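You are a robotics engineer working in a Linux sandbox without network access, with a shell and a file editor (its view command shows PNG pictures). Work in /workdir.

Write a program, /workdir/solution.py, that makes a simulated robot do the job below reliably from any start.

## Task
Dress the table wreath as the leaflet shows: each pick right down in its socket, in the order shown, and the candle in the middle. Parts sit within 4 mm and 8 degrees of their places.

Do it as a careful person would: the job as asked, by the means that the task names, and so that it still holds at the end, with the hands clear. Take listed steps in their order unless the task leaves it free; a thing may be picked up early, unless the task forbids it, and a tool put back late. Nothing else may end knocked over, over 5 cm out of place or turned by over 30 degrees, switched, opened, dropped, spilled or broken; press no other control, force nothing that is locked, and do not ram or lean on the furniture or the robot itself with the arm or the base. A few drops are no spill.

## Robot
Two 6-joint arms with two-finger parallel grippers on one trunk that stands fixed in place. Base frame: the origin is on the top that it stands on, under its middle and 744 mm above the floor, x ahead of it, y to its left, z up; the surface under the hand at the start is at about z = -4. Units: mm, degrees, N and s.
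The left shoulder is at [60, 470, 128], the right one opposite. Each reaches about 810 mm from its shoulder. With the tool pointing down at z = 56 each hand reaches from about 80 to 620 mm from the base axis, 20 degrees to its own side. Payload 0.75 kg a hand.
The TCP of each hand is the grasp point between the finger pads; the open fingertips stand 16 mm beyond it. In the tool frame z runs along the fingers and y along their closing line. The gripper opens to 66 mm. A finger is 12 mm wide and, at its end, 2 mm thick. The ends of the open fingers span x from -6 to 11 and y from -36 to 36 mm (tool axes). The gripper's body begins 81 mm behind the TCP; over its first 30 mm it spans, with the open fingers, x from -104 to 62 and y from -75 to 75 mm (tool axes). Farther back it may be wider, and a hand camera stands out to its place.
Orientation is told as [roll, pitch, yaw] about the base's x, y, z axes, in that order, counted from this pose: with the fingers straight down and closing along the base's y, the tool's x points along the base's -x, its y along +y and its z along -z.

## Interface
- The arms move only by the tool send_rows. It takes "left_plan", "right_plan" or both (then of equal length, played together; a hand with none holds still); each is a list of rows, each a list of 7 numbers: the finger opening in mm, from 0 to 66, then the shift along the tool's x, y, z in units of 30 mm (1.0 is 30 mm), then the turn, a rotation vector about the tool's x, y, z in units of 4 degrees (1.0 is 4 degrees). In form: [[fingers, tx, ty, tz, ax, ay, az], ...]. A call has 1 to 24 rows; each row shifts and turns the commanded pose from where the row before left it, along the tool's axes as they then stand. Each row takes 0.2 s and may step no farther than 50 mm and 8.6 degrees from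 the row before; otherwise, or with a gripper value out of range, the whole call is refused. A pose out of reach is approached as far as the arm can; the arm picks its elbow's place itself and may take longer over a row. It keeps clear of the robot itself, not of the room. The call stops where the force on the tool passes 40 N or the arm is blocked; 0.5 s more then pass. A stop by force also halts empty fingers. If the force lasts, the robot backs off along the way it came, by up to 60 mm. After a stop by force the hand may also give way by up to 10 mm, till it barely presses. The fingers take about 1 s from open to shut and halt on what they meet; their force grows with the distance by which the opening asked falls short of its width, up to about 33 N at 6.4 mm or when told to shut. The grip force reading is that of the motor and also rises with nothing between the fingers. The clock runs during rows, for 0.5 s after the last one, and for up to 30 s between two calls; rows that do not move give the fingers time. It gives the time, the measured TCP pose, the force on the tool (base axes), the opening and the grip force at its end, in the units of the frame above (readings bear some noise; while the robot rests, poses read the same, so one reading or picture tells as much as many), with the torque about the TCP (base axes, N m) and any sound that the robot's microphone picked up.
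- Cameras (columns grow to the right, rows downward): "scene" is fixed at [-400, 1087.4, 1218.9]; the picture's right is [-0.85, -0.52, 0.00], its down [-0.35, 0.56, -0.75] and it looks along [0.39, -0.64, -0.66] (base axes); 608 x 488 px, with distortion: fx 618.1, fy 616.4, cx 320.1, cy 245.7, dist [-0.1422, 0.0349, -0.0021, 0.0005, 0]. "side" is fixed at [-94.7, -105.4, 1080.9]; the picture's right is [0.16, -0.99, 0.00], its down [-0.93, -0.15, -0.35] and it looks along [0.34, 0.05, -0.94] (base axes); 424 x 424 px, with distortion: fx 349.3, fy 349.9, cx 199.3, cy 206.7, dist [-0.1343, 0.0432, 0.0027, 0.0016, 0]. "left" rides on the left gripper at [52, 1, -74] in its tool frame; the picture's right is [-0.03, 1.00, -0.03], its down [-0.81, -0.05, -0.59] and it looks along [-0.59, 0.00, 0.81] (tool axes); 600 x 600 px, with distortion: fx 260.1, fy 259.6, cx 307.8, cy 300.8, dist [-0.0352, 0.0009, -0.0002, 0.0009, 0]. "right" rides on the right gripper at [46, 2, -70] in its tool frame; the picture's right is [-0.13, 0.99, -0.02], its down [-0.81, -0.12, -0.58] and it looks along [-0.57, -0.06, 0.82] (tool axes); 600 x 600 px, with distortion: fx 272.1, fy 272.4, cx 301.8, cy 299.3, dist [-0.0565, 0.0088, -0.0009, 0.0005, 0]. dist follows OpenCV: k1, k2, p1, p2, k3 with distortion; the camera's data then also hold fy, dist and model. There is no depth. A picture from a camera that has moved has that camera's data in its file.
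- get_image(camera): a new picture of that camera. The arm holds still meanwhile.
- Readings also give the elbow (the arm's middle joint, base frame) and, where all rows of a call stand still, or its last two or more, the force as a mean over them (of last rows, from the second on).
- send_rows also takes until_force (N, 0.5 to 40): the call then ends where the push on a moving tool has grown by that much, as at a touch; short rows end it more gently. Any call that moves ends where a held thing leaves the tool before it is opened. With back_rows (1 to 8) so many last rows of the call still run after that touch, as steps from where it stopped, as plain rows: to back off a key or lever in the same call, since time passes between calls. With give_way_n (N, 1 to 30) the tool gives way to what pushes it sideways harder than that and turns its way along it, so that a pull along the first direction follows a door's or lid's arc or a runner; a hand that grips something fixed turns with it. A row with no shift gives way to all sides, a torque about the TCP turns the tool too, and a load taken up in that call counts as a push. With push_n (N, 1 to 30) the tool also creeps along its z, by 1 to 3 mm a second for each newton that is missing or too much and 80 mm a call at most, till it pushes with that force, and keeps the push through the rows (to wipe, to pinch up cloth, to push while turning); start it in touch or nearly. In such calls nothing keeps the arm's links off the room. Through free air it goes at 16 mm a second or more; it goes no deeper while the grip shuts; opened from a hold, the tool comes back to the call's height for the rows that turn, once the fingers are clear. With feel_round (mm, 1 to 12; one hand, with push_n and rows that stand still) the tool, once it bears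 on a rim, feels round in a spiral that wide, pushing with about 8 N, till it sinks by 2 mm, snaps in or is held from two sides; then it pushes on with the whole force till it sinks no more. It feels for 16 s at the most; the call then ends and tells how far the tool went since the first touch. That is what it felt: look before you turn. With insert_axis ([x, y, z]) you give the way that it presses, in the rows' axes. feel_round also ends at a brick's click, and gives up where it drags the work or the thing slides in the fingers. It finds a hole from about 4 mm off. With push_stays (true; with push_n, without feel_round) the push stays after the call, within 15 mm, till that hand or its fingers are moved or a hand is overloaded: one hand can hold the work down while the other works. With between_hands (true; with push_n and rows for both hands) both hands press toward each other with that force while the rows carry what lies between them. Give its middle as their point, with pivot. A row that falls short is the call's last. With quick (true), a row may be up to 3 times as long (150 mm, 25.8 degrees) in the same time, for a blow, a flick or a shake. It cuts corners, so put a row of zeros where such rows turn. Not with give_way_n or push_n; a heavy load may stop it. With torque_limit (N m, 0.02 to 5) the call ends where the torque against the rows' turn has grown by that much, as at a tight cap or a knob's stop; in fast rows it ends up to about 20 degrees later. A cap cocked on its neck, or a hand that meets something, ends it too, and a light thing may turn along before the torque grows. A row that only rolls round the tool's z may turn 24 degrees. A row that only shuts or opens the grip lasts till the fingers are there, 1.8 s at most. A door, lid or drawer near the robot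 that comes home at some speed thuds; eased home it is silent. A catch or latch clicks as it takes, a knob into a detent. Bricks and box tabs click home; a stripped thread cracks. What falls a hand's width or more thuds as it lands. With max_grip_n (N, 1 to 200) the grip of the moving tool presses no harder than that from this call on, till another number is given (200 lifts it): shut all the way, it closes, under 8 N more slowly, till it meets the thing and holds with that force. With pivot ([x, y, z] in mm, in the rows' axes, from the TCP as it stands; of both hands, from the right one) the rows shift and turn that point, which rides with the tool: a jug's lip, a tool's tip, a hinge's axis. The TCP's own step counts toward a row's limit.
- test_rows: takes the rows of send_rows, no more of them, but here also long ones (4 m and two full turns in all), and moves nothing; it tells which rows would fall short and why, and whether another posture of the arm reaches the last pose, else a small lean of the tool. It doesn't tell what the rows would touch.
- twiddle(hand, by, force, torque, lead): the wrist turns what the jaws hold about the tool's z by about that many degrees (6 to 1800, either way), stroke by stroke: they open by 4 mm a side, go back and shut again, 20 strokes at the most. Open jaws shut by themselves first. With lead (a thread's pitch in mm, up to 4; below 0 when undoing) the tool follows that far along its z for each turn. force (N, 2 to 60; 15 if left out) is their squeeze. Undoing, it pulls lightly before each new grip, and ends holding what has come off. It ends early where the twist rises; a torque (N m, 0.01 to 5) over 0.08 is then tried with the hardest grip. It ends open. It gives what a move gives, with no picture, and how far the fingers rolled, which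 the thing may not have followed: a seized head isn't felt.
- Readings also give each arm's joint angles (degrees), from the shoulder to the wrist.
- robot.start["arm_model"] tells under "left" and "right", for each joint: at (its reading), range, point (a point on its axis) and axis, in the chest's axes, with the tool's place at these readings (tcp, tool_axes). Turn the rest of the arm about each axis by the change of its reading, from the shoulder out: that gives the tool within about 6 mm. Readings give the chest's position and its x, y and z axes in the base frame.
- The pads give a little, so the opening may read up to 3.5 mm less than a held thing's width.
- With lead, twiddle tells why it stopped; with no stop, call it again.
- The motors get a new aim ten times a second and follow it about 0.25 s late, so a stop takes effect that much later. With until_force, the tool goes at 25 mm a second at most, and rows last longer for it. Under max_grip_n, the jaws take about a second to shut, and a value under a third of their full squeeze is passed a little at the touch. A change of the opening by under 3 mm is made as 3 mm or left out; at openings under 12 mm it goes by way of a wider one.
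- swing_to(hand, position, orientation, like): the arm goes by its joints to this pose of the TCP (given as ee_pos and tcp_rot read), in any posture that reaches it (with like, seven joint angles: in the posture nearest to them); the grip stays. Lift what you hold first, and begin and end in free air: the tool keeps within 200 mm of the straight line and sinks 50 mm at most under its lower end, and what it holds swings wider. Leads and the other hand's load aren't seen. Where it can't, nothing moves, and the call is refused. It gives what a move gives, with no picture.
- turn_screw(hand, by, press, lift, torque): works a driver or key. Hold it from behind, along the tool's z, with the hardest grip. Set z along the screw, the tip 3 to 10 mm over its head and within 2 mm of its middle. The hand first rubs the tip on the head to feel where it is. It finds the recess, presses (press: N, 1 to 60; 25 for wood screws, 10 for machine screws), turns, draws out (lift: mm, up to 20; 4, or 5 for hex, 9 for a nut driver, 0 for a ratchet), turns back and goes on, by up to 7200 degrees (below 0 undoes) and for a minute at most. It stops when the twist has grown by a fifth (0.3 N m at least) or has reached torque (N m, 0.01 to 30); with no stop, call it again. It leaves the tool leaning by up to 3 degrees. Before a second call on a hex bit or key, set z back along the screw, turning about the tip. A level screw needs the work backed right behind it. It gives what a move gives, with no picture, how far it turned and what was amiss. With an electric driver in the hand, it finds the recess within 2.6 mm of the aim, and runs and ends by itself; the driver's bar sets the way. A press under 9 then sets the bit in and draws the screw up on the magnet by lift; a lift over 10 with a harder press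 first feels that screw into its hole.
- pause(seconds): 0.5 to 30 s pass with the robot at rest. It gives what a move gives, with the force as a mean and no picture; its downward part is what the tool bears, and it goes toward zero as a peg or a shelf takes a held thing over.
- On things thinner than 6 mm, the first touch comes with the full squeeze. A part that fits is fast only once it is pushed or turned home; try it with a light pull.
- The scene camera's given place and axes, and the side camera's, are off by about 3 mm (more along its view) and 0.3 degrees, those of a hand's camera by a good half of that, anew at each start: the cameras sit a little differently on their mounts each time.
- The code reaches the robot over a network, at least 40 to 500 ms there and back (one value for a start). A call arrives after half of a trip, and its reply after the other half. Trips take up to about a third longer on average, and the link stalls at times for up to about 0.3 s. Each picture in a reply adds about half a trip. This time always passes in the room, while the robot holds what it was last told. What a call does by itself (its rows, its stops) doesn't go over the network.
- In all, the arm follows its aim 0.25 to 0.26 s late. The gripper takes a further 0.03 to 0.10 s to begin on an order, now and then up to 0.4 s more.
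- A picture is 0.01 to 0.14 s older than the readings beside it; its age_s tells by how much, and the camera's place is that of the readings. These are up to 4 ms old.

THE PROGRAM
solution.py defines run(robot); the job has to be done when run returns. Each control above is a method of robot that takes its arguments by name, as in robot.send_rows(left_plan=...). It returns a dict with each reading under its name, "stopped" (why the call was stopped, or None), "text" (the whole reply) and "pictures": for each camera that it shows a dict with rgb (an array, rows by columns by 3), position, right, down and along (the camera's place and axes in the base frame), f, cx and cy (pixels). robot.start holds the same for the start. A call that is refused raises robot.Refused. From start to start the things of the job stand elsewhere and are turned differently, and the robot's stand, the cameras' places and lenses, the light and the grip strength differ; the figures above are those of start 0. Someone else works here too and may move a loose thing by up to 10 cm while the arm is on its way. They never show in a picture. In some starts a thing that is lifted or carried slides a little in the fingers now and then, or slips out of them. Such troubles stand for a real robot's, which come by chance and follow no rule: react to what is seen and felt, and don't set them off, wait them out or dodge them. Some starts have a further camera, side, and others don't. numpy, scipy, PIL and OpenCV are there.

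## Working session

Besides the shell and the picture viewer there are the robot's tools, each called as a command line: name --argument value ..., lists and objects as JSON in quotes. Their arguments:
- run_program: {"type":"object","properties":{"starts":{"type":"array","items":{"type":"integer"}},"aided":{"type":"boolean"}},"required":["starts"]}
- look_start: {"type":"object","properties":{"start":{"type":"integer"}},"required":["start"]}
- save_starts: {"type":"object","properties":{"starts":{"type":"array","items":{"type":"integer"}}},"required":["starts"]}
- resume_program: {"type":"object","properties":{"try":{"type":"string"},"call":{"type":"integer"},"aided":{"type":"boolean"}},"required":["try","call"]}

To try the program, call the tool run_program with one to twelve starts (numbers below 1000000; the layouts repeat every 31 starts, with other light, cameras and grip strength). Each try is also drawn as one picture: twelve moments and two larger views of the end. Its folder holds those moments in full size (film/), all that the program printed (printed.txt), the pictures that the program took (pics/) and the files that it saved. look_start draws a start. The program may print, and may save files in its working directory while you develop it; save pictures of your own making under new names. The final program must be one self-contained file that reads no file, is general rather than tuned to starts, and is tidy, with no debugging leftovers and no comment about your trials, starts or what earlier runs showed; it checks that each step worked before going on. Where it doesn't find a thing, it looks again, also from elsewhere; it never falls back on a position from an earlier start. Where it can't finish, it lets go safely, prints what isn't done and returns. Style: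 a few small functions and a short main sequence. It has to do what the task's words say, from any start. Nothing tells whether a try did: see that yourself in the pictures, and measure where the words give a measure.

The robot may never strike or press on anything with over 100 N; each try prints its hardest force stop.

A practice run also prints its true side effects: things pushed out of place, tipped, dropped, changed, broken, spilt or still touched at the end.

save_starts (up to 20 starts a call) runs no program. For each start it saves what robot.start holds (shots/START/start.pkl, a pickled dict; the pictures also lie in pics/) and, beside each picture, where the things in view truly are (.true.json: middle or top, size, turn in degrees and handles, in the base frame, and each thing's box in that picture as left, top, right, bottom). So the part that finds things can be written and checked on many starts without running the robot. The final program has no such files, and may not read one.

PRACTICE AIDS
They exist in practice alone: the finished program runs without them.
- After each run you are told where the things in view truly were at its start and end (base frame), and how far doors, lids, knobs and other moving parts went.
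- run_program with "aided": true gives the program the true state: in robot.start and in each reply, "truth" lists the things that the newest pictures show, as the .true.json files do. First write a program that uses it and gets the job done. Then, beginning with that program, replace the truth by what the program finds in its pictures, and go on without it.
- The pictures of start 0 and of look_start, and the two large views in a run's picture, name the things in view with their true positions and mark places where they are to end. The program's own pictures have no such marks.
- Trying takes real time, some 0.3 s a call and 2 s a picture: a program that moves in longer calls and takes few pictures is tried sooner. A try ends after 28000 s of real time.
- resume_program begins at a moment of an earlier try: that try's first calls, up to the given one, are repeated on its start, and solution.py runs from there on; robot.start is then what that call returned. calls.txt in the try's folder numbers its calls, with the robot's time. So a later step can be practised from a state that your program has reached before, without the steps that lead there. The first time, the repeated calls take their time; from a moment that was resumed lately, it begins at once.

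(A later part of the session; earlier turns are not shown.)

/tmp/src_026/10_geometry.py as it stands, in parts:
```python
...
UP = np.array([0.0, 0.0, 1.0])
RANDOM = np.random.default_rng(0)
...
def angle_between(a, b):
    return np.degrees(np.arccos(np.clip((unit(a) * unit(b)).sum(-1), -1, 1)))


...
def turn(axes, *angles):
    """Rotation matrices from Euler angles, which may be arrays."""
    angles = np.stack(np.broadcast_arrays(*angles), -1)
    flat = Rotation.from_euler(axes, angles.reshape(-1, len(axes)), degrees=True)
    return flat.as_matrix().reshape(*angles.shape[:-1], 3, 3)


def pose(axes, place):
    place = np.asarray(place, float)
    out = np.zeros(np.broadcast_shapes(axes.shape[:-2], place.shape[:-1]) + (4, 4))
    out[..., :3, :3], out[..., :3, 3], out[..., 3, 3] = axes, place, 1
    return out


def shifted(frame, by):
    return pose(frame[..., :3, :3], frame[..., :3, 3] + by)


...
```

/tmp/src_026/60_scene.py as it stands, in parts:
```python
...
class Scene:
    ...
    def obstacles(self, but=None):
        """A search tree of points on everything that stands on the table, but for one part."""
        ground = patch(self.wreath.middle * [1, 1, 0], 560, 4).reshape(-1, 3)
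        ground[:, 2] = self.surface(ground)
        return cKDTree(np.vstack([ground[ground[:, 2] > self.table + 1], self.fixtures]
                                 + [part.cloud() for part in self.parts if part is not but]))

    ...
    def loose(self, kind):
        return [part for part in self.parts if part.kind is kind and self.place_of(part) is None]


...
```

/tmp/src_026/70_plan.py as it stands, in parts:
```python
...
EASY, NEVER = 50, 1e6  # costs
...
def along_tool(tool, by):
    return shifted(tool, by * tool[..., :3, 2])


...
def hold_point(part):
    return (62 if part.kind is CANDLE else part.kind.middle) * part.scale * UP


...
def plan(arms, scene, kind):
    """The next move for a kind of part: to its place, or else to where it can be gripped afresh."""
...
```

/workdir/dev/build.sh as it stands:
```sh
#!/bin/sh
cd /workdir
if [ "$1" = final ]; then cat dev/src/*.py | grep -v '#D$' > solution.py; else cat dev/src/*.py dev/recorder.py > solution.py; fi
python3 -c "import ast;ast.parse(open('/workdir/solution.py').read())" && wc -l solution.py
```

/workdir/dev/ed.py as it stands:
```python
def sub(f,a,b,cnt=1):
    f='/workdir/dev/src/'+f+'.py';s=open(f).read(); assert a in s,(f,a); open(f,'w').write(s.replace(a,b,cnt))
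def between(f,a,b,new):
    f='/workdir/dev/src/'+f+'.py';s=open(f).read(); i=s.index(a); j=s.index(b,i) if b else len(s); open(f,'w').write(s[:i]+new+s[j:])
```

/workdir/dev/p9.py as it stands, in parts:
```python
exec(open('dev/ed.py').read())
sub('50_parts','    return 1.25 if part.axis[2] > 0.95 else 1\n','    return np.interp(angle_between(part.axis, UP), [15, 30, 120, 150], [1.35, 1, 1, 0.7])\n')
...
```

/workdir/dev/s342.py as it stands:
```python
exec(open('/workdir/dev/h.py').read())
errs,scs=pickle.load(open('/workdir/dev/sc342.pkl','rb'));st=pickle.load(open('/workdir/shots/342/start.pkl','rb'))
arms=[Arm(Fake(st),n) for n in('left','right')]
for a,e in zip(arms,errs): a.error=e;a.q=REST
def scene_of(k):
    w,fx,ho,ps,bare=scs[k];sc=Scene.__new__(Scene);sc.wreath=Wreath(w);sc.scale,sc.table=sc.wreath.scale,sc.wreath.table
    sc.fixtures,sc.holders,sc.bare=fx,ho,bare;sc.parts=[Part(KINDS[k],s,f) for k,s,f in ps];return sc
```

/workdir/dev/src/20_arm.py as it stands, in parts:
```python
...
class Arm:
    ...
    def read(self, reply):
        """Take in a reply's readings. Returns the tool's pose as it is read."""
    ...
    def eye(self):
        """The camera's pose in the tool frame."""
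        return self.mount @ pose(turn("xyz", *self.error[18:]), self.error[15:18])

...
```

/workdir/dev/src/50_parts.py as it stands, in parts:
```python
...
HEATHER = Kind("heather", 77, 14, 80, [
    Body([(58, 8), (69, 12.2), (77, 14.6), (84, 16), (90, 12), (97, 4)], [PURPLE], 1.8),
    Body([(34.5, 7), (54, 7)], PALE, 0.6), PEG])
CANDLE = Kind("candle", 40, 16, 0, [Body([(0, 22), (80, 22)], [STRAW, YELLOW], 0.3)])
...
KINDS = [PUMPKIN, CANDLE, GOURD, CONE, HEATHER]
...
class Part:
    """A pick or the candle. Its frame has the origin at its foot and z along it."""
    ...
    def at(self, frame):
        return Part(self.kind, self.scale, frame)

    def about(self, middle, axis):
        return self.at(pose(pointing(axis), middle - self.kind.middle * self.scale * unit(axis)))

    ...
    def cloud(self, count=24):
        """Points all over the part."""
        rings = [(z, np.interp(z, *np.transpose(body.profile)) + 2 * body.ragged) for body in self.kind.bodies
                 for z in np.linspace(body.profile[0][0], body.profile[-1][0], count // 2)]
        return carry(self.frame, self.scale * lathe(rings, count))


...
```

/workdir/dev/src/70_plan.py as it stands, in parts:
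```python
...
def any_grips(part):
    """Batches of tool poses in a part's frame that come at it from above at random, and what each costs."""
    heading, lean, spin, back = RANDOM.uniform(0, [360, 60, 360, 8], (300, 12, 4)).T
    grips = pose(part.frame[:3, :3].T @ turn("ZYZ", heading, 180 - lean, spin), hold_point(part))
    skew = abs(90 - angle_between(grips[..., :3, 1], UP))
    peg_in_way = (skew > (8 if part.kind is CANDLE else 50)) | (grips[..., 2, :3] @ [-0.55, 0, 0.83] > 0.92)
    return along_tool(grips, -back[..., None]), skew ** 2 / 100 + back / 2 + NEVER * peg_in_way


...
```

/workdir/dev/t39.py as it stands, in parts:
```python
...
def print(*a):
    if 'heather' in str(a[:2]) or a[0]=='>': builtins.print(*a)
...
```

```bash
cd /workdir && cat dev/src/10_geometry.py dev/src/20_arm.py dev/src/50_parts.py
```

```text
"""Dress the table wreath as its leaflet shows.

Both arms are first calibrated on the wreath's sockets while they survey the table. Each part is then
found, gripped with the hand leaning so that its camera sees the peg, measured in the hand, set into its
socket with light touches, and checked. Lengths are in mm, angles in degrees, poses are 4 x 4 matrices.
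"""
from collections import namedtuple
from contextlib import suppress

import cv2
import numpy as np
from scipy.ndimage import gaussian_filter
from scipy.optimize import least_squares, linear_sum_assignment
from scipy.spatial import cKDTree
from scipy.spatial.transform import Rotation

UP = np.array([0.0, 0.0, 1.0])
RANDOM = np.random.default_rng(0)


class Trouble(Exception):
    """A step did not work."""


# ---------------------------------------------------------------- geometry

def unit(v):
    return v / (np.linalg.norm(v, axis=-1, keepdims=True) + 1e-12)


def length(v):
    return np.linalg.norm(v, axis=-1)


def angle_between(a, b):
    return np.degrees(np.arccos(np.clip((unit(a) * unit(b)).sum(-1), -1, 1)))


def bearing(v):
    return np.degrees(np.arctan2(v[..., 1], v[..., 0]))


def level(angle):
    """Level unit vectors with these bearings."""
    a = np.radians(angle)
    return np.stack([np.cos(a), np.sin(a), 0 * a], -1)


def grid(*values):
    """All combinations of the values, one to a row."""
    return np.stack(np.meshgrid(*values, indexing="ij"), -1).reshape(-1, len(values)).astype(float)


def patch(middle, reach, step=1.0):
    """A level square of points (rows x columns x 3) round a middle."""
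    steps = np.arange(-reach, reach + step / 2, step)
    return middle + grid(steps, steps, [0]).reshape(len(steps), -1, 3)


def turn(axes, *angles):
    """Rotation matrices from Euler angles, which may be arrays."""
    angles = np.stack(np.broadcast_arrays(*angles), -1)
    flat = Rotation.from_euler(axes, angles.reshape(-1, len(axes)), degrees=True)
    return flat.as_matrix().reshape(*angles.shape[:-1], 3, 3)


def pose(axes, place):
    place = np.asarray(place, float)
    out = np.zeros(np.broadcast_shapes(axes.shape[:-2], place.shape[:-1]) + (4, 4))
    out[..., :3, :3], out[..., :3, 3], out[..., 3, 3] = axes, place, 1
    return out


def shifted(frame, by):
    return pose(frame[..., :3, :3], frame[..., :3, 3] + by)


def carry(frame, points):
    """Points (n x 3) given in a frame, or in each of many frames, in the frame's parent."""
    return points @ np.swapaxes(frame[..., :3, :3], -1, -2) + frame[..., None, :3, 3]


def leaning(place, heading, lean):
    """Tool poses that point down and lean toward a heading, with the hand's camera on the low side."""
    return pose(turn("ZY", heading, 180 - np.asarray(lean, float)), place)


def pointing(axis):
    """Rotation matrices whose z runs along these axes, and whose y is level."""
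    return turn("ZY", bearing(axis), angle_between(axis, UP))


def lathe(profile, count=24):
    """Points on a body that is round about z, from pairs of height and radius."""
    return np.concatenate([z * UP + r * level(np.arange(count) * 360 / count) for z, r in profile])
# ---------------------------------------------------------------- arms

UPPER_ARM, FOREARM, HAND, ELBOW_BEND = 305.85, 300.0, 199.7, 11.23
JOINT_RANGE = np.array([[-130, -70, 24, -120, 14, -166], [130, 66, 170, 120, 121, 166]])
REST = np.array([0.0, -35, 110, 0, 95, 0])
FINGERS_DOWN = np.diag([-1.0, 1, -1])
TCP = np.zeros(3)
OPEN, EMPTY = 62.0, 20.0  # openings: wide, and narrower than any part


def links(q):
    """Elbow, wrist and tool pose, from the shoulder, for joint angles (... x 6)."""
    waist, shoulder, bend, roll, pitch, spin = np.moveaxis(q, -1, 0)
    elbow = UPPER_ARM * turn("ZY", waist, shoulder + ELBOW_BEND)[..., 2]
    forearm = turn("ZY", waist, shoulder + bend)
    wrist = elbow + FOREARM * forearm[..., 2]
    tool = forearm @ turn("ZYZ", roll, pitch, spin)
    return elbow, wrist, pose(tool, wrist + HAND * tool[..., 2])


def inverse(tool):
    """Joint angles, elbow up, for tool poses from the shoulder; too far a pose gives a straight elbow."""
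    wrist = tool[..., :3, 3] - HAND * tool[..., :3, 2]
    reach, slope = length(wrist), angle_between(wrist, UP)
    upper, lower = (np.degrees(np.arccos(np.clip((a * a + reach ** 2 - b * b) / (2 * a * reach), -1, 1)))
                    for a, b in ((UPPER_ARM, FOREARM), (FOREARM, UPPER_ARM)))
    hand = np.swapaxes(turn("ZY", bearing(wrist), slope + lower), -1, -2) @ tool[..., :3, :3]
    return np.stack([bearing(wrist), slope - upper - ELBOW_BEND, upper + lower + ELBOW_BEND, bearing(hand[..., 2]),
                     angle_between(hand[..., 2], UP), bearing(hand[..., 2, :] * [-1, 1, 0])], -1)


def load(q):
    """The arm's own weight as each joint bears it, in rough units."""
    elbow, wrist, tool = links(q)
    fore, hand = wrist - elbow, tool[..., :3, 3] - wrist
    out, axes = level(q[..., 0]), turn("ZYZ", q[..., 0], q[..., 1] + q[..., 2], q[..., 3])
    moment = np.cross(UP, hand)
    return np.stack([0 * out, (elbow + 0.55 * fore + 0.15 * hand) * out, (fore + 0.27 * hand) * out,
                     moment * axes[..., 2], moment * axes[..., 1], 0 * out], -2).sum(-1) / 300


def slack(q):
    """How far the joints are from the nearest end of their range."""
    return np.minimum(q - JOINT_RANGE[0], JOINT_RANGE[1] - q).min(-1)


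def berth(q):
    """How much nearer to its own base the robot would let the hand come."""
    corners = np.array([(3, 30, -13), (73, 45, -130), (-11, 41, -80), (-104, 25, -130)])
    from_base = carry(links(q)[2], np.vstack([corners, corners * [1, -1, 1]])) + 79 * UP
    return (length(np.maximum(from_base, [-np.inf, -np.inf, 0])) - [137, 108, 148, 119] * 2).min(-1)


def camera_pose(picture):
    axes = np.column_stack([picture["right"], picture["down"], picture["along"]])
    return pose(Rotation.from_matrix(axes).as_matrix(), picture["position"])


class Arm:
    """One arm. Joint angles are the motors' readings; poses are true ones, by the calibration in `error`."""
    ERROR_SIZES = np.array([2, 2, 2, 4, 3, 4] + [0.01, 0.5, 0.7, 0.3, 0.3, 0.01] + [4, 4, 2] + [1.5] * 3 + [0.2] * 3)

    def __init__(self, robot, name):
        self.robot, self.name, self.side = robot, name, 1 if name == "left" else -1
        self.signs = np.array([-self.side, 1, 1, -self.side, 1, -self.side])
        self.shoulder = np.add(robot.start["chest position"], robot.start["arm_model"][name]["point"][1])
        self.error = np.zeros(21)  # joint offsets, sag, the shoulder's shift, the camera's shift and turn
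        self.trail = np.zeros((2, 6))  # learnt lag of each joint, going back and going forward
        self.shunned = np.zeros((0, 6))  # postures in which something went wrong
        self.fingers, self.squeeze, self.held = OPEN, 200, None
        self.cast, self.white = None, np.float32([0.12, 0.15, 0.58])  # the table's colour, and paper's against it
        self.mount = np.linalg.inv(self.read(robot.start)) @ camera_pose(robot.start["pictures"][name])
        self.command = self.q

    def read(self, reply):
        """Take in a reply's readings. Returns the tool's pose as it is read."""
        tool = pose(turn("xyz", *reply[self.name + "_tcp_rot"]) @ FINGERS_DOWN, reply[self.name + "_ee_pos"])
        angles = np.delete(reply[self.name + "_joint angles"], 2) * self.signs
        self.q = (inverse(shifted(tool, -self.shoulder)) + angles) / 2
        self.opening = reply[self.name + "_opening"]
        self.force = np.array(reply[self.name + "_contact_force"])  #D
        return tool

    def order(self, control, command, **arguments):
        """Call a control that moves the arm, leaving these joint angles commanded, and check how it went."""
        try:
            reply = control(**arguments)
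        except self.robot.Refused as refusal:
            raise Trouble(f"a move was refused ({refusal})")
        self.read(reply)
        if reply["stopped"] or "out of reach" in reply["text"]:
            self.command = self.q - self.lag(self.q, 0)
            raise Trouble(reply["stopped"] or "the arm fell short")
        self.command = command
        if self.held and self.opening < EMPTY:
            raise Trouble(f"the {self.held.kind.name} has left the hand")

    def true_links(self, q):
        elbow, wrist, tool = links(q + self.error[:6] + self.error[6:12] * load(q))
        shoulder = self.shoulder + self.error[12:15]
        return elbow + shoulder, wrist + shoulder, shifted(tool, shoulder)

    def tool(self, q=None):
        return self.true_links(self.q if q is None else q)[2]

    def eye(self):
        """The camera's pose in the tool frame."""
        return self.mount @ pose(turn("xyz", *self.error[18:]), self.error[15:18])

    def joints(self, tool):
        q = inverse(shifted(tool, -self.shoulder - self.error[12:15])) - self.error[:6]
        return q - self.error[6:12] * load(q)

    def lag(self, q, way):
        """How far the joints come to rest from their command, by weight and friction, when going this way."""
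        weight = load(q)
        friction = [0.17, 0.45, 0.1, 0.17, 0.28, 0.22] + [0, 0.55, 0.33, 0, 0, 0] * abs(weight)
        learnt = self.trail.mean(0) + way * (self.trail[1] - self.trail[0]) / 2
        return [0, 0.25, 0, 0, 0, 0] + [0, 0.8, 0.38, 0.3, 0.3, 0] * weight - way * friction + learnt

    def aim(self, command):
        """Command these joint angles outright, which is exact, whereas rows scatter and drift."""
        tool = shifted(links(command)[2], self.shoulder)
        angles = Rotation.from_matrix(tool[:3, :3] @ FINGERS_DOWN).as_euler("xyz", degrees=True)
        self.order(self.robot.swing_to, command, hand=self.name, position=tool[:3, 3].tolist(),
                   orientation=angles.tolist(), like=np.insert(command * self.signs, 2, 0).tolist())

    def play(self, commands):
        """Send one row for each set of joint angles."""
        for batch in np.array_split(commands, -(-len(commands) // 24)):
            tools = links(np.vstack([self.command, batch]))[2]
            steps = np.linalg.inv(tools[:-1]) @ tools[1:]
            turns = Rotation.from_matrix(steps[:, :3, :3]).as_rotvec(degrees=True)
            rows = np.column_stack([np.full(len(steps), self.fingers), steps[:, :3, 3] / 30, turns / 4])
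            self.order(self.robot.send_rows, batch[-1], max_grip_n=self.squeeze, **{self.name + "_plan": rows.tolist()})

    def sweep(self, *postures):
        """Go through these postures, joint by joint, and come to rest."""
        commands = [self.command]
        for q in postures:
            goal = q - self.lag(q, np.clip(q - commands[-1], -1, 1))
            fine = links(np.linspace(commands[-1], goal, 11))[2]
            steps = np.linalg.inv(fine[:-1]) @ fine[1:]
            spin = np.degrees(Rotation.from_matrix(steps[:, :3, :3]).magnitude())
            count = 2 + int(10 * max(length(steps[:, :3, 3]).max() / 35, spin.max() / 7.5))
            commands += list(np.linspace(commands[-1], goal, count + 1)[1:])
        self.play(commands[1:])
        self.aim(self.command)
        self.trail *= 0.7

    def glide(self, shift):
        """Shift the hand in a straight line."""
        shares = np.linspace(0, 1, 4 + int(length(shift) / 10))
        path = self.joints(shifted(self.tool(), shares[:, None] * shift))
        self.play(path - self.lag(path, np.clip(4 * np.gradient(path, shares, axis=0), -1, 1)))

    def step(self, point, goal, free=True):
        """Bring a point that rides with the hand to a goal close by. Returns how far off it ends.

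        The command is only shifted, since turns are carried out coarsely. A joint stays where it is until the
        command drags it along; in free air, the arm learns by how much each one lags."""
        tool, edges = links(self.command)[2], [self.lag(self.q, way) for way in (1, -1)]
        for _ in range(40):
            command = inverse(tool)
            q = np.clip(self.q, *(command + edges))
            tool = shifted(tool, 0.5 * (goal - carry(self.tool(q), point)[0]))
        before = self.q
        self.aim(command)
        GL.append((self.name, free, before, q, self.q, self.command, self.trail.copy()))  #D
        if free:
            way = np.sign(q + self.q - 2 * before)
            self.trail += np.clip(self.q - q, -0.5, 0.5) * (0.45 + np.outer([-0.2, 0.2], way))
        print("      step", carry(self.tool(), point)[0] - goal, "" if free else self.force)  #D
        return carry(self.tool(), point)[0] - goal

    def run_in(self, tool, point, offsets):
        """Step through these offsets from a pose, keeping a point that rides with the hand on its course."""
        q, end = self.joints(pose(tool[:3, :3], self.tool()[:3, 3])), self.joints(shifted(tool, offsets[-1]))
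        self.aim(q - self.lag(q, np.clip(4 * (end - q), -1, 1)))
        for goal in carry(tool, point) + offsets:
            self.step(point, goal)

    def grip(self, fingers, squeeze=200):
        if fingers != self.fingers:
            self.fingers, self.squeeze, self.held = fingers, squeeze, None
            self.play([self.command] * 3)

    def look(self):
        return View(self, self.robot.get_image(camera=self.name)["pictures"][self.name])


# ---------------------------------------------------------------- the parts

# A body has a profile (heights over the part's foot, with radii), colours, and edges that are ragged by so much.
Body = namedtuple("Body", "profile colours ragged")
Kind = namedtuple("Kind", "name middle squeeze lying bodies")
PALE = [STRAW, YELLOW, WOOD]
PEG = Body([(0, 2.4), (1, 3), (34, 3)], PALE + [BROWN], 0.25)
PUMPKIN = Kind("pumpkin", 45, 14, 63, [
    Body([(33.2, 8), (35.2, 16), (39.8, 21), (45.2, 22.2), (50.6, 20.9), (55.6, 16), (57.6, 8)], [ORANGE], 0.6), PEG,
    Body([(56, 3.3), (66, 1.6)], [BROWN, ORANGE, WOOD], 0.6)])
GOURD = Kind("gourd", 46, 10, 65, [
    Body([(34, 8), (36.2, 15), (40.5, 20), (46, 21.3), (51.5, 20), (56.5, 15), (58.5, 8)], [WHITE], 0.6), PEG,
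    Body([(57, 3.3), (69.5, 1.8)], PALE + [BROWN, TABLE], 0.6)])
CONE = Kind("pine cone", 56, 16, 76, [
    Body([(35, 7), (41, 15), (49, 18.7), (57, 19.3), (65, 17.5), (75, 12), (84.5, 3)], [BROWN], 1.2),
    PEG._replace(colours=PALE)])
HEATHER = Kind("heather", 77, 14, 80, [
    Body([(58, 8), (69, 12.2), (77, 14.6), (84, 16), (90, 12), (97, 4)], [PURPLE], 1.8),
    Body([(34.5, 7), (54, 7)], PALE, 0.6), PEG])
CANDLE = Kind("candle", 40, 16, 0, [Body([(0, 22), (80, 22)], [STRAW, YELLOW], 0.3)])

# The leaflet: the order of the work, and what goes in each socket and in the cup.
KINDS = [PUMPKIN, CANDLE, GOURD, CONE, HEATHER]
PATTERN = [PUMPKIN, CONE, GOURD, HEATHER] * 3 + [CANDLE]


class Part:
    """A pick or the candle. Its frame has the origin at its foot and z along it."""

    def __init__(self, kind, scale, frame):
        self.kind, self.scale, self.frame = kind, scale, frame
        self.foot, self.axis = frame[:3, 3], frame[:3, 2]
        self.middle = self.foot + kind.middle * scale * self.axis

    def at(self, frame):
        return Part(self.kind, self.scale, frame)

    def about(self, middle, axis):
        return self.at(pose(pointing(axis), middle - self.kind.middle * self.scale * unit(axis)))

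    def openings(self):
        """How far to open the fingers for this part: where there is room, and where there is little."""
        head = self.kind.bodies[0]
        return OPEN, min(OPEN, 8 + 2 * self.scale * (max(radius for _, radius in head.profile) + head.ragged))

    def cloud(self, count=24):
        """Points all over the part."""
        rings = [(z, np.interp(z, *np.transpose(body.profile)) + 2 * body.ragged) for body in self.kind.bodies
                 for z in np.linspace(body.profile[0][0], body.profile[-1][0], count // 2)]
        return carry(self.frame, self.scale * lathe(rings, count))


def outline(view, part, body):
    """Points, about 2 mm apart, round a body's outline in a view, and the outward directions there."""
    points = carry(part.frame, part.scale * lathe(body.profile))
    local = (points - view.eye) @ pointing(part.middle - view.eye)
    hull = cv2.convexHull(np.float32(local[:, :2] / local[:, 2:]), returnPoints=False)[:, 0]
    hull = np.r_[hull, hull[0]]
    along = np.r_[0, length(np.diff(unit(local[hull]), axis=0)).cumsum()] * local[:, 2].mean()
    steps = np.linspace(0, along[-1], 8 + int(along[-1] / 2), endpoint=False)
    rim = np.column_stack([np.interp(steps, along, column) for column in points[hull].T])
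    return rim, unit(np.cross(np.roll(rim, -1, 0) - np.roll(rim, 1, 0), rim - view.eye))


def edges(view, body, rim, out, reach):
    """How far outside an outline the picture has the body's edge, and how plain that edge is (0 to 1)."""
    points = rim[:, None] + np.linspace(-1.5, 1.5, 19)[:, None] * reach * out[:, None]
    tint, own = view.tint(points), view.sample(view.colour, points)[..., body.colours].sum(-1) / 255
    inner, outer = tint[:, :4].mean(1, keepdims=True), tint[:, -4:].mean(1, keepdims=True)
    inside = np.clip(((tint - outer) * (inner - outer)).sum(-1) / (length(inner - outer) ** 2 + 1e-6), 0, 1)
    plain = own[:, :4].mean(1) * (1 - 0.3 * own[:, -4:].mean(1)) * contrast(inner, outer)[:, 0]
    return (inside - 0.5).sum(1) * reach / 6, plain


def evidence(view, part, scene, reach):
    """For each body's points in sight: the points, outward directions, gaps to the edge, plainness and precision."""
    blur, outlines = length(part.middle - view.eye) / 400, []
    for body in part.kind.bodies:
        rim, out = outline(view, part, body)
        near = min(max(reach, 3 * blur, 2.5 * body.ragged), 0.9 * max(r for _, r in body.profile))
        seen = (view.sample(view.clear, (rim + 1.5 * near * out)[None])[0] > 0.9) & (rim[:, 2] > scene.surface(rim) - 2)
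        for other, outward in outlines:
            from_head = abs((rim - part.middle) @ part.axis)
            seen &= from_head > from_head.min() + 2
            if length(other.mean(0) - view.eye) < length(rim.mean(0) - view.eye):
                seen &= ((rim[:, None] - other) * outward).sum(-1).max(1) > 1.5
        outlines.append((rim, out))
        gap, plain = edges(view, body, rim, out, near)
        plain /= 1 + (2 * gap / near) ** 2
        yield rim[seen], out[seen], gap[seen], plain[seen], np.hypot(body.ragged, blur)


def fit(part, views, scene, reaches=(6, 5, 4, 3, 2, 2), trust=(30, 40)):
    """Settle a part on its outline in the views, held near where it was by trust (mm, degrees).

    Returns the part and the plainness of each point of its outlines."""
    first = part
    for reach in reaches:
        rows = [np.column_stack([np.eye(6), np.r_[first.middle - part.middle, np.cross(part.axis, first.axis)]])
                / np.repeat([trust[0], np.radians(trust[1])], 3)[:, None]]
        found = [found for view in views for found in evidence(view, part, scene, reach)]
        for rim, out, gap, plain, precision in found:
            rows.append(np.column_stack([out, np.cross(rim - part.middle, out), gap]) * plain[:, None] / precision / 2)
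        rows = np.vstack(rows)
        step = np.linalg.lstsq(rows[:, :6], rows[:, 6], rcond=None)[0]
        part = part.about(part.middle + step[:3], part.axis + np.cross(step[3:], part.axis))
    return part, np.concatenate([[0]] + [plain for *_, plain, _ in found])


def likely_axes(part, views, axes, count):
    """Those of the axes, well apart, along which the views show a peg or stem from the part's middle."""
    frames = pose(pointing(axes), part.middle - part.kind.middle * part.scale * axes)
    head, *shafts = part.kind.bodies
    score = 3 * vote(views, carry(frames, part.scale * lathe(head.profile, 8)))[..., head.colours].sum(-1).mean(-1)
    for body in shafts:
        (low, _), *_, (high, radius) = np.multiply(body.profile, part.scale)
        line = carry(frames, np.arange(low + 2, high, 3)[:, None] * UP)
        for view in views:
            aside = unit(np.cross(axes[:, None], line - view.eye)) * (radius + 3)
            left, middle, right = (view.tint(line + side * aside) for side in (-1, 0, 1))
            own = view.sample(view.colour, line)[..., body.colours].sum(-1) / 255
            score += (own * np.minimum(contrast(middle, left), contrast(middle, right))).sum(-1) / 10 / len(views)
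    for _ in range(count):
        yield axes[score.argmax()]
        score[angle_between(axes, axes[score.argmax()]) < 20] = -1


def likelihood(part, scene):
    """A weight for a pose: upright is usual, and a part neither reaches into the table nor floats."""
    cloud = part.cloud()
    if cloud[:, 2].min() < scene.table - 10 or (cloud[:, 2] - scene.surface(cloud)).min() > 6:
        return 0.5
    return np.interp(angle_between(part.axis, UP), [15, 30, 120, 150], [1.35, 1, 1, 0.7])


def recognise(part, views, scene):
    """The pose of a part of which only the rough middle is known, and how well the views bear it out."""
    views = [view for view in views if view.sample(view.clear, patch(part.middle, 15, 15)).min() > 0.9]
    views = sorted(views, key=lambda view: length(view.eye - part.middle))[:5]
    if len(views) < 2:
        return part, 0
    standing = part.at(pose(np.eye(3), np.r_[part.middle[:2], scene.surface(part.middle)]))
    results = [fit(part, views, scene), fit(standing, views, scene)]
    if part.kind is CANDLE:
        for axis in level(np.arange(0, 180, 30)):
            results.append(fit(part.about(standing.foot + 22 * UP, axis), views, scene, (16, 16, 12, 9, 6, 4, 2, 2)))
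    else:
        axes = unit(RANDOM.normal(size=(3000, 3)))
        for middle in (part.middle, results[0][0].middle):
            for axis in likely_axes(part.about(middle, UP), views, axes, 2):
                results.append(fit(part.about(middle, axis), views, scene))
    part, plain = max(results, key=lambda result: (result[1] - 0.25).sum() * likelihood(result[0], scene))
    return part, plain.mean() * (part.middle[2] > scene.table + 4)


def wick_up(candle, view):
    """The candle the right way round, going by whether the end that a view shows has a wick."""
    axis = candle.axis * np.sign((view.eye - candle.middle) @ candle.axis)
    face = view.tint(carry(candle.about(candle.middle, axis).frame, candle.scale * patch(80 * UP, 9)))
    print("    wick", contrast(face, np.median(face, axis=(0, 1))).max())  #D
    return candle.about(candle.middle, axis if contrast(face, np.median(face, axis=(0, 1))).max() > 0.55 else -axis)
```

```bash
cd /workdir && cat > dev/t41.py <<'E'
exec(open('/workdir/dev/s342.py').read())
old=any_grips
def new(part):
    heading, lean, spin, back = RANDOM.uniform(0, [360, 5, 360, 8], (300, 12, 4)).T
    lean=lean+np.arange(0,60,5)[:,None]
    grips = pose(part.frame[:3, :3].T @ turn("ZYZ", heading, 180 - lean, spin), hold_point(part))
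    skew = abs(90 - angle_between(grips[..., :3, 1], UP))
    peg_in_way = (skew > (8 if part.kind is CANDLE else 50)) | (grips[..., 2, :3] @ [-0.55, 0, 0.83] > 0.92)
    return along_tool(grips, -back[..., None]), skew ** 2 / 100 + back / 2 + NEVER * peg_in_way
for k in (1,2):
    sc=scene_of(k);part,=sc.loose(HEATHER);print(k,part.middle,part.axis,sc.table)
    for name,f in(('old',old),('new',new),('new',new),('new',new)):
        any_grips=f;t=time.time()
        try:
            m=plan(arms,sc,HEATHER);print(name,round(m.cost),m.arm.name,'lean',angle_between((part.frame@m.grip)[:3,2],-UP).round(),'rest tilt',angle_between(m.rests[0][:3,2],UP).round(),round(time.time()-t))
        except Trouble as e: print(name,e,round(time.time()-t))
E
python3 dev/t41.py 2>&1 | grep -v costs
```

```text
1 [460.4  173.62   7.37] [-0.05 -0.01 -1.  ] -9.563774878758338
old there is no way to take a heather to its place 10
new 76 left lean 45.0 rest tilt 92.0 3
new 76 left lean 39.0 rest tilt 104.0 3
new 70 left lean 54.0 rest tilt 80.0 4
2 [459.46 173.62   8.67] [-0.07 -0.01 -1.  ] -9.563774878758338
old there is no way to take a heather to its place 11
new 72 left lean 52.0 rest tilt 80.0 3
new 69 left lean 53.0 rest tilt 80.0 4
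new 73 left lean 57.0 rest tilt 80.0 4
```

```bash
cd /workdir && cat > dev/t42.py <<'E'
src=open('/workdir/dev/t41.py').read();exec(src[:src.index('for k in (1,2)')])
rng=np.random.default_rng(int(sys.argv[1]))
for n in range(22):
    sc=scene_of(1);h,=sc.loose(HEATHER);sc.parts.remove(h)
    kind=KINDS[n%5]
    if kind is not HEATHER:
        ps=[p for p in sc.parts if p.kind is kind];sc.parts.remove(ps[rng.integers(len(ps))])
    spots=sc.bare[(abs(sc.bare[:,:2]-[330,0])<[220,450]).all(-1)];spots=spots[sc.obstacles().query(spots+20*UP)[0]>60]
    tilt=90 if kind is CANDLE else rng.choice([kind.lying,{'he':178,'pu':148,'go':143,'pi':110}[kind.name[:2]]])
    p=Part(kind,sc.scale,np.eye(4)).about(spots[rng.integers(len(spots))],turn('ZY',rng.uniform(0,360),tilt)[...,2])
    p=p.at(shifted(p.frame,(sc.table-1-p.cloud()[:,2].min())*UP));sc.parts.append(p);out=[]
    for name,f in(('old',old),('new',new)):
        any_grips=f;t=time.time()
        try:
            m=plan(arms,sc,kind);out.append(f"{name} {m.cost:4.0f} lean {angle_between((p.frame@m.grip)[:3,2],-UP):3.0f} tilt {angle_between(m.rests[0][:3,2],UP):3.0f} {time.time()-t:2.0f}s")
        except Trouble as e: out.append(name+' NONE                     ')
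    print(f'{kind.name:10}',f'{tilt:4}',p.middle[:2].round(),' | '.join(out),flush=True)
E
(python3 dev/t42.py 1 2>&1 | grep -v costs > /tmp/a1.txt &  python3 dev/t42.py 2 2>&1 | grep -v costs > /tmp/a2.txt; wait); sort /tmp/a1.txt /tmp/a2.txt
```

```text
candle       90 [ 165. -225.] old   10 lean  46 tilt   0  0s | new   10 lean  46 tilt   0  0s
candle       90 [ 200. -145.] old    7 lean  44 tilt   0  0s | new    7 lean  44 tilt   0  0s
candle       90 [ 295. -445.] old    5 lean  44 tilt   0  0s | new    5 lean  44 tilt   0  0s
candle       90 [ 535. -360.] old    5 lean  44 tilt   0  0s | new    5 lean  44 tilt   0  0s
candle       90 [155. 270.] old    7 lean  44 tilt   0  0s | new    7 lean  44 tilt   0  0s
candle       90 [160. 230.] old NONE                      | new  114 lean  36 tilt   0 13s
candle       90 [180. 200.] old    6 lean  44 tilt   0  0s | new    6 lean  44 tilt   0  0s
candle       90 [230. 435.] old    5 lean  44 tilt   0  0s | new    5 lean  44 tilt   0  0s
candle       90 [240. 300.] old    8 lean  46 tilt   0  0s | new    8 lean  46 tilt   0  0s
candle       90 [515. 430.] old   56 lean   9 tilt   0  6s | new   56 lean  10 tilt   0  5s
gourd        65 [ 425. -430.] old    4 lean  32 tilt   0  0s | new    4 lean  32 tilt   0  0s
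gourd        65 [ 535. -430.] old    4 lean  32 tilt   0  0s | new    4 lean  32 tilt   0  0s
gourd        65 [220. 280.] old    4 lean  32 tilt   0  0s | new    4 lean  32 tilt   0  0s
gourd       143 [ 190. -130.] old   61 lean  24 tilt  65  6s | new   59 lean  43 tilt  65  6s
gourd       143 [ 340. -425.] old   61 lean  29 tilt  65  7s | new   61 lean  22 tilt  65  8s
gourd       143 [ 430. -440.] old   59 lean  29 tilt  65  5s | new   59 lean  39 tilt  65  5s
gourd       143 [ 495. -395.] old   79 lean  12 tilt  85  3s | new   72 lean  23 tilt  75 11s
gourd       143 [ 505. -420.] old   58 lean  53 tilt  65  4s | new   60 lean  55 tilt  65  4s
heather      80 [ 365. -430.] old   11 lean  18 tilt   0  0s | new   11 lean  18 tilt   0  0s
heather      80 [ 445. -405.] old    5 lean  41 tilt   0  0s | new    5 lean  41 tilt   0  0s
heather      80 [115. 205.] old    6 lean  41 tilt   0  0s | new    6 lean  41 tilt   0  0s
heather      80 [130. -20.] old   64 lean   1 tilt  68  8s | new   64 lean   7 tilt  68  6s
heather      80 [165. -95.] old    6 lean  34 tilt   0  0s | new    6 lean  34 tilt   0  0s
heather      80 [225. 430.] old   73 lean  31 tilt  68  5s | new   73 lean  39 tilt  80  4s
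heather      80 [245. 185.] old    5 lean  41 tilt   0  0s | new    5 lean  41 tilt   0  0s
heather      80 [275. 165.] old    7 lean  41 tilt   0  0s | new    7 lean  41 tilt   0  0s
pine cone    76 [ 130. -235.] old    4 lean  43 tilt   0  0s | new    4 lean  43 tilt   0  0s
pine cone    76 [ 175. -275.] old    6 lean  37 tilt   0  0s | new    6 lean  37 tilt   0  0s
pine cone    76 [ 530. -405.] old   11 lean  33 tilt   0  0s | new   11 lean  33 tilt   0  0s
pine cone    76 [175. 210.] old    3 lean  43 tilt   0  0s | new    3 lean  43 tilt   0  0s
pine cone    76 [240. 240.] old   13 lean  22 tilt   0  0s | new   13 lean  22 tilt   0  0s
pine cone    76 [455. 430.] old    7 lean  30 tilt   0  0s | new    7 lean  30 tilt   0  0s
pine cone   110 [ 145. -260.] old   59 lean  41 tilt  76  6s | new   61 lean  27 tilt  76  5s
pine cone   110 [120.  95.] old   61 lean   0 tilt  76  8s | new   59 lean   2 tilt  76  8s
pumpkin      63 [ 130. -145.] old    6 lean  36 tilt   0  0s | new    6 lean  36 tilt   0  0s
pumpkin      63 [ 275. -420.] old    8 lean  27 tilt   0  0s | new    8 lean  27 tilt   0  0s
pumpkin      63 [130.  -0.] old   57 lean   1 tilt  63  9s | new   58 lean   0 tilt  63  9s
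pumpkin     148 [ 170. -310.] old   61 lean  38 tilt  63  4s | new   62 lean  40 tilt  63  3s
pumpkin     148 [ 230. -445.] old NONE                      | new   87 lean  47 tilt  82  6s
pumpkin     148 [ 345. -410.] old   60 lean  52 tilt  63  7s | new   61 lean  44 tilt  63  7s
pumpkin     148 [ 435. -410.] old   62 lean  30 tilt  63  8s | new   61 lean  31 tilt  63  5s
pumpkin     148 [225. 220.] old   63 lean  39 tilt  63  4s | new   60 lean  38 tilt  63  4s
pumpkin     148 [235. 445.] old NONE                      | new   80 lean  53 tilt  82  3s
pumpkin     148 [275. 420.] old   59 lean  40 tilt  63  4s | new   61 lean  38 tilt  63  5s
```

```bash
cd /workdir && python3 - <<'E'
exec(open('dev/ed.py').read())
sub('70_plan','''    """Batches of tool poses in a part's frame that come at it from above at random, and what each costs."""
    heading, lean, spin, back = RANDOM.uniform(0, [360, 60, 360, 8], (300, 12, 4)).T
''','''    """Tool poses in a part's frame that come at it at random, a batch for each lean, and what each costs."""
    heading, lean, spin, back = RANDOM.uniform(0, [360, 5, 360, 8], (300, 12, 4)).T
    lean += np.arange(0, 60, 5)[:, None]
''')
E
sh dev/build.sh; cat dev/verify.py
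```

```text
1321 solution.py
import sys,numpy as np
for line in sys.stdin.read().strip().split('\n'):
    s,w,*rest=[p.split() for p in line.split(';')];wx,wy,yaw=map(float,w)
    P=[np.array(r,float).reshape(-1,3) for r in rest];z=[p[:,0]-wx+1j*(p[:,1]-wy) for p in P]
    R=np.abs(np.concatenate(z[:4])).mean();ok=True;off=0
    for k in range(4):
        n=np.round((np.angle(z[k],deg=True)-yaw)/30)%12;ok&=sorted(n)==[k,k+4,k+8]
        off=max(off,abs(z[k]-R*np.exp(1j*np.radians(yaw+30*n))).max())
    print(s[0],'pattern',ok,'worst pick %.1f mm'%off,'candle %.1f mm'%abs(z[4][0]),'height spread',max(np.ptp(p[:,2]) for p in P))
```

run_program --starts '[342,311]'

```text
start 342: the program ran to its end; ended at 1254 s after 992 calls; force stops 0; side effects: none; picture: runs/042_start342/film.png
truly, at the start (base frame, mm): straw wreath middle [351.0, -18.0, 15.0], turned -75.0 degrees; pumpkin pick middle [324.0, -414.0, 23.0], turned 175.0 degrees; pine cone pick middle [67.0, -265.0, 6.0], turned 97.0 degrees; gourd pick middle [422.0, 343.0, 28.0], turned -157.0 degrees; heather pick middle [425.0, -236.0, 41.0], turned 12.0 degrees; pumpkin pick middle [351.0, -313.0, 26.0], turned -139.0 degrees; pine cone pick middle [423.0, -315.0, 35.0], turned -94.0 degrees; gourd pick middle [212.0, 301.0, 24.0], turned -175.0 degrees; heather pick middle [454.0, 178.0, 37.0], turned -172.0 degrees; pumpkin pick middle [410.0, 266.0, 26.0], turned -122.0 degrees; pine cone pick middle [493.0, 331.0, 35.0], turned -106.0 degrees; gourd pick middle [303.0, 267.0, 24.0], turned -79.0 degrees; heather pick middle [355.0, -233.0, 40.0], turned -12.0 degrees; pillar candle middle [123.0, -119.0, 29.0], turned -65.0 degrees; pick holder middle [352.0, -274.0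, 4.0], turned -92.0 degrees; pick holder middle [416.0, 304.0, 4.0], turned -99.0 degrees
truly, at the end (base frame, mm): straw wreath middle [351.0, -18.0, 15.0], turned -75.0 degrees; pumpkin pick middle [378.0, -121.0, 42.0], turned 67.0 degrees; pine cone pick middle [426.0, -95.0, 50.0], turned 124.0 degrees; gourd pick middle [276.0, -93.0, 43.0], turned 104.0 degrees; heather pick middle [276.0, 58.0, 56.0], turned 79.0 degrees; pumpkin pick middle [250.0, 11.0, 42.0], turned -107.0 degrees; pine cone pick middle [249.0, -44.0, 50.0], turned -111.0 degrees; gourd pick middle [453.0, -46.0, 43.0], turned -117.0 degrees; heather pick middle [456.0, 8.0, 56.0], turned -61.0 degrees; pumpkin pick middle [427.0, 57.0, 42.0], turned -178.0 degrees; pine cone pick middle [379.0, 85.0, 50.0], turned -31.0 degrees; gourd pick middle [325.0, 84.0, 43.0], turned 84.0 degrees; heather pick middle [324.0, -120.0, 56.0], turned -116.0 degrees; pillar candle middle [352.0, -17.0, 49.0], turned -41.0 degrees; pick holder middle [352.0, -274.0, 4.0], turned -92.0 degrees; pick holder middle [416.0, 304.0, 4.0], turned -99.0 degrees
Done: the wreath is dressed.

start 311: the program ran to its end; ended at 1048 s after 810 calls; force stops 0; side effects: none; picture: runs/042_start311/film.png
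truly, at the start (base frame, mm): straw wreath middle [351.0, -18.0, 15.0], turned -75.0 degrees; pumpkin pick middle [324.0, -414.0, 23.0], turned 175.0 degrees; pine cone pick middle [67.0, -265.0, 6.0], turned 97.0 degrees; gourd pick middle [421.0, 343.0, 28.0], turned -157.0 degrees; heather pick middle [425.0, -235.0, 41.0], turned 12.0 degrees; pumpkin pick middle [351.0, -313.0, 26.0], turned -139.0 degrees; pine cone pick middle [423.0, -315.0, 35.0], turned -94.0 degrees; gourd pick middle [212.0, 301.0, 24.0], turned -175.0 degrees; heather pick middle [454.0, 178.0, 37.0], turned -172.0 degrees; pumpkin pick middle [410.0, 266.0, 26.0], turned -122.0 degrees; pine cone pick middle [493.0, 331.0, 35.0], turned -106.0 degrees; gourd pick middle [303.0, 267.0, 24.0], turned -79.0 degrees; heather pick middle [355.0, -233.0, 40.0], turned -12.0 degrees; pillar candle middle [123.0, -119.0, 29.0], turned -65.0 degrees; pick holder middle [352.0, -274.0, 4.0], turned -92.0 degrees; pick holder middle [416.0, 304.0, 4.0], turned -99.0 degrees
truly, at the end (base frame, mm): straw wreath middle [351.0, -18.0, 15.0], turned -75.0 degrees; pumpkin pick middle [378.0, -120.0, 42.0], turned 79.0 degrees; pine cone pick middle [426.0, -94.0, 50.0], turned 115.0 degrees; gourd pick middle [276.0, -93.0, 43.0], turned 129.0 degrees; heather pick middle [323.0, -120.0, 56.0], turned -88.0 degrees; pumpkin pick middle [250.0, 11.0, 42.0], turned -30.0 degrees; pine cone pick middle [248.0, -44.0, 50.0], turned -67.0 degrees; gourd pick middle [325.0, 84.0, 43.0], turned -32.0 degrees; heather pick middle [455.0, 11.0, 56.0], turned -1.0 degrees; pumpkin pick middle [427.0, 56.0, 42.0], turned 162.0 degrees; pine cone pick middle [380.0, 83.0, 50.0], turned -152.0 degrees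; gourd pick middle [453.0, -46.0, 43.0], turned 179.0 degrees; heather pick middle [277.0, 58.0, 56.0], turned 52.0 degrees; pillar candle middle [351.0, -17.0, 49.0], turned -43.0 degrees; pick holder middle [352.0, -274.0, 4.0], turned -92.0 degrees; pick holder middle [416.0, 304.0, 4.0], turned -99.0 degrees
Done: the wreath is dressed.
```

```bash
cd /workdir && grep -v "step\|costs" runs/042_start342/out.txt | tail -32; python3 dev/verify.py <<'E'
342;351 -18 -75;378 -121 42 250 11 42 427 57 42;426 -95 50 249 -44 50 379 85 50;276 -93 43 453 -46 43 325 84 43;276 58 56 456 8 56 324 -120 56;352 -17 49
311;351 -18 -75;378 -120 42 250 11 42 427 56 42;426 -94 50 248 -44 50 380 83 50;276 -93 43 325 84 43 453 -46 43;323 -120 56 455 11 56 277 58 56;351 -17 49
E
```

```text
    close [-0.5  2.9  1.6] [ 0.  -1.   0.2] 0.71 
    at [1.4 0.3 1.9]
    gripped 34.06293386078563
      held [-0.9 -0.1  4.2] [56.8 -1.  50.7] moved [ 0.6 -0.3  0.3] 0.71 pic131
      follow [ 3 11] [ 0.2 -0.4  0. ] -0.24 [0.  0.3]
      held [-1.  -0.1  3.7] [56.7 -1.  50.3] moved [-0.1 -0.  -0.5] 0.6 pic132
      held [-0.4 -0.3  4.3] [58.8 -1.2 48.8] moved [ 2.  -0.2 -1.9] 0.3 pic133
      RETRY 23.5 view [-0.07, -0.65, -0.76] pic134
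Trouble: stopped in row 3 (left hand): the held thing left the tool; the commanded pose is now the measured one.
  white [0.1 0.1 0.3]
  found pumpkin [([385.0, -124.0, 53.0], 5, 0.79), ([435.0, 54.0, 53.0], 3, 0.79), ([258.0, 8.0, 53.0], 2, 0.79)]
  found candle [([360.0, -20.0, 48.0], 0, 0.66)]
  found gourd [([333.0, 82.0, 54.0], 0, 0.74), ([460.0, -50.0, 53.0], 0, 0.53), ([283.0, -95.0, 54.0], 0, 0.75)]
  found pine cone [([388.0, 81.0, 64.0], 2, 0.73), ([257.0, -47.0, 64.0], 3, 0.7), ([433.0, -99.0, 62.0], 9, 0.71)]
  found heather [([284.0, 56.0, 83.0], 0, 0.68), ([332.0, -124.0, 84.0], 1, 0.67), ([459.0, -18.0, 100.0], 18, 0.62)]
MOVE heather right -> 3 lean 33 cost 2 call 879
    close [ 1.1  1.5 -1.3] [-0.  -0.3  1. ] 0.59 
    at [ 0.8  1.1 -0.6]
    gripped 33.64753222833702
      held [ 0.1 -0.4  0.1] [34.4 -5.1 65.7] moved [-6.2 -2.6  4.2] 0.72 pic160
      follow [3] [-0.3  0.8  0. ] 0.0 [0.]
      held [ 0.  -0.3 -0. ] [35.4 -5.  65. ] moved [ 1.1  0.1 -0.8] 0.71 pic161
      held [ 0.2 -0.5  0.2] [34.2 -4.3 66. ] moved [-0.2  0.9  0.3] 0.59 pic162
    left [ 0.1 -2.  -0. ] [ 0. -0.  1.] 0.69 
  white [0.1 0.1 0.3]
  found pumpkin [([258.0, 8.0, 53.0], 2, 0.79), ([435.0, 54.0, 53.0], 2, 0.83), ([385.0, -124.0, 53.0], 5, 0.78)]
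  found candle [([360.0, -20.0, 48.0], 0, 0.66)]
  found gourd [([283.0, -95.0, 54.0], 1, 0.74), ([333.0, 81.0, 53.0], 0, 0.7), ([461.0, -50.0, 53.0], 0, 0.61)]
  found pine cone [([387.0, 81.0, 64.0], 7, 0.71), ([433.0, -99.0, 63.0], 7, 0.68), ([257.0, -47.0, 64.0], 3, 0.71)]
  found heather [([284.0, 56.0, 83.0], 1, 0.68), ([332.0, -124.0, 83.0], 2, 0.69), ([465.0, 3.0, 83.0], 4, 0.69)]
Done: the wreath is dressed.
wall 1322 cpu 123
342 pattern True worst pick 2.8 mm candle 1.4 mm height spread 0.0
311 pattern True worst pick 2.3 mm candle 1.0 mm height spread 0.0
```

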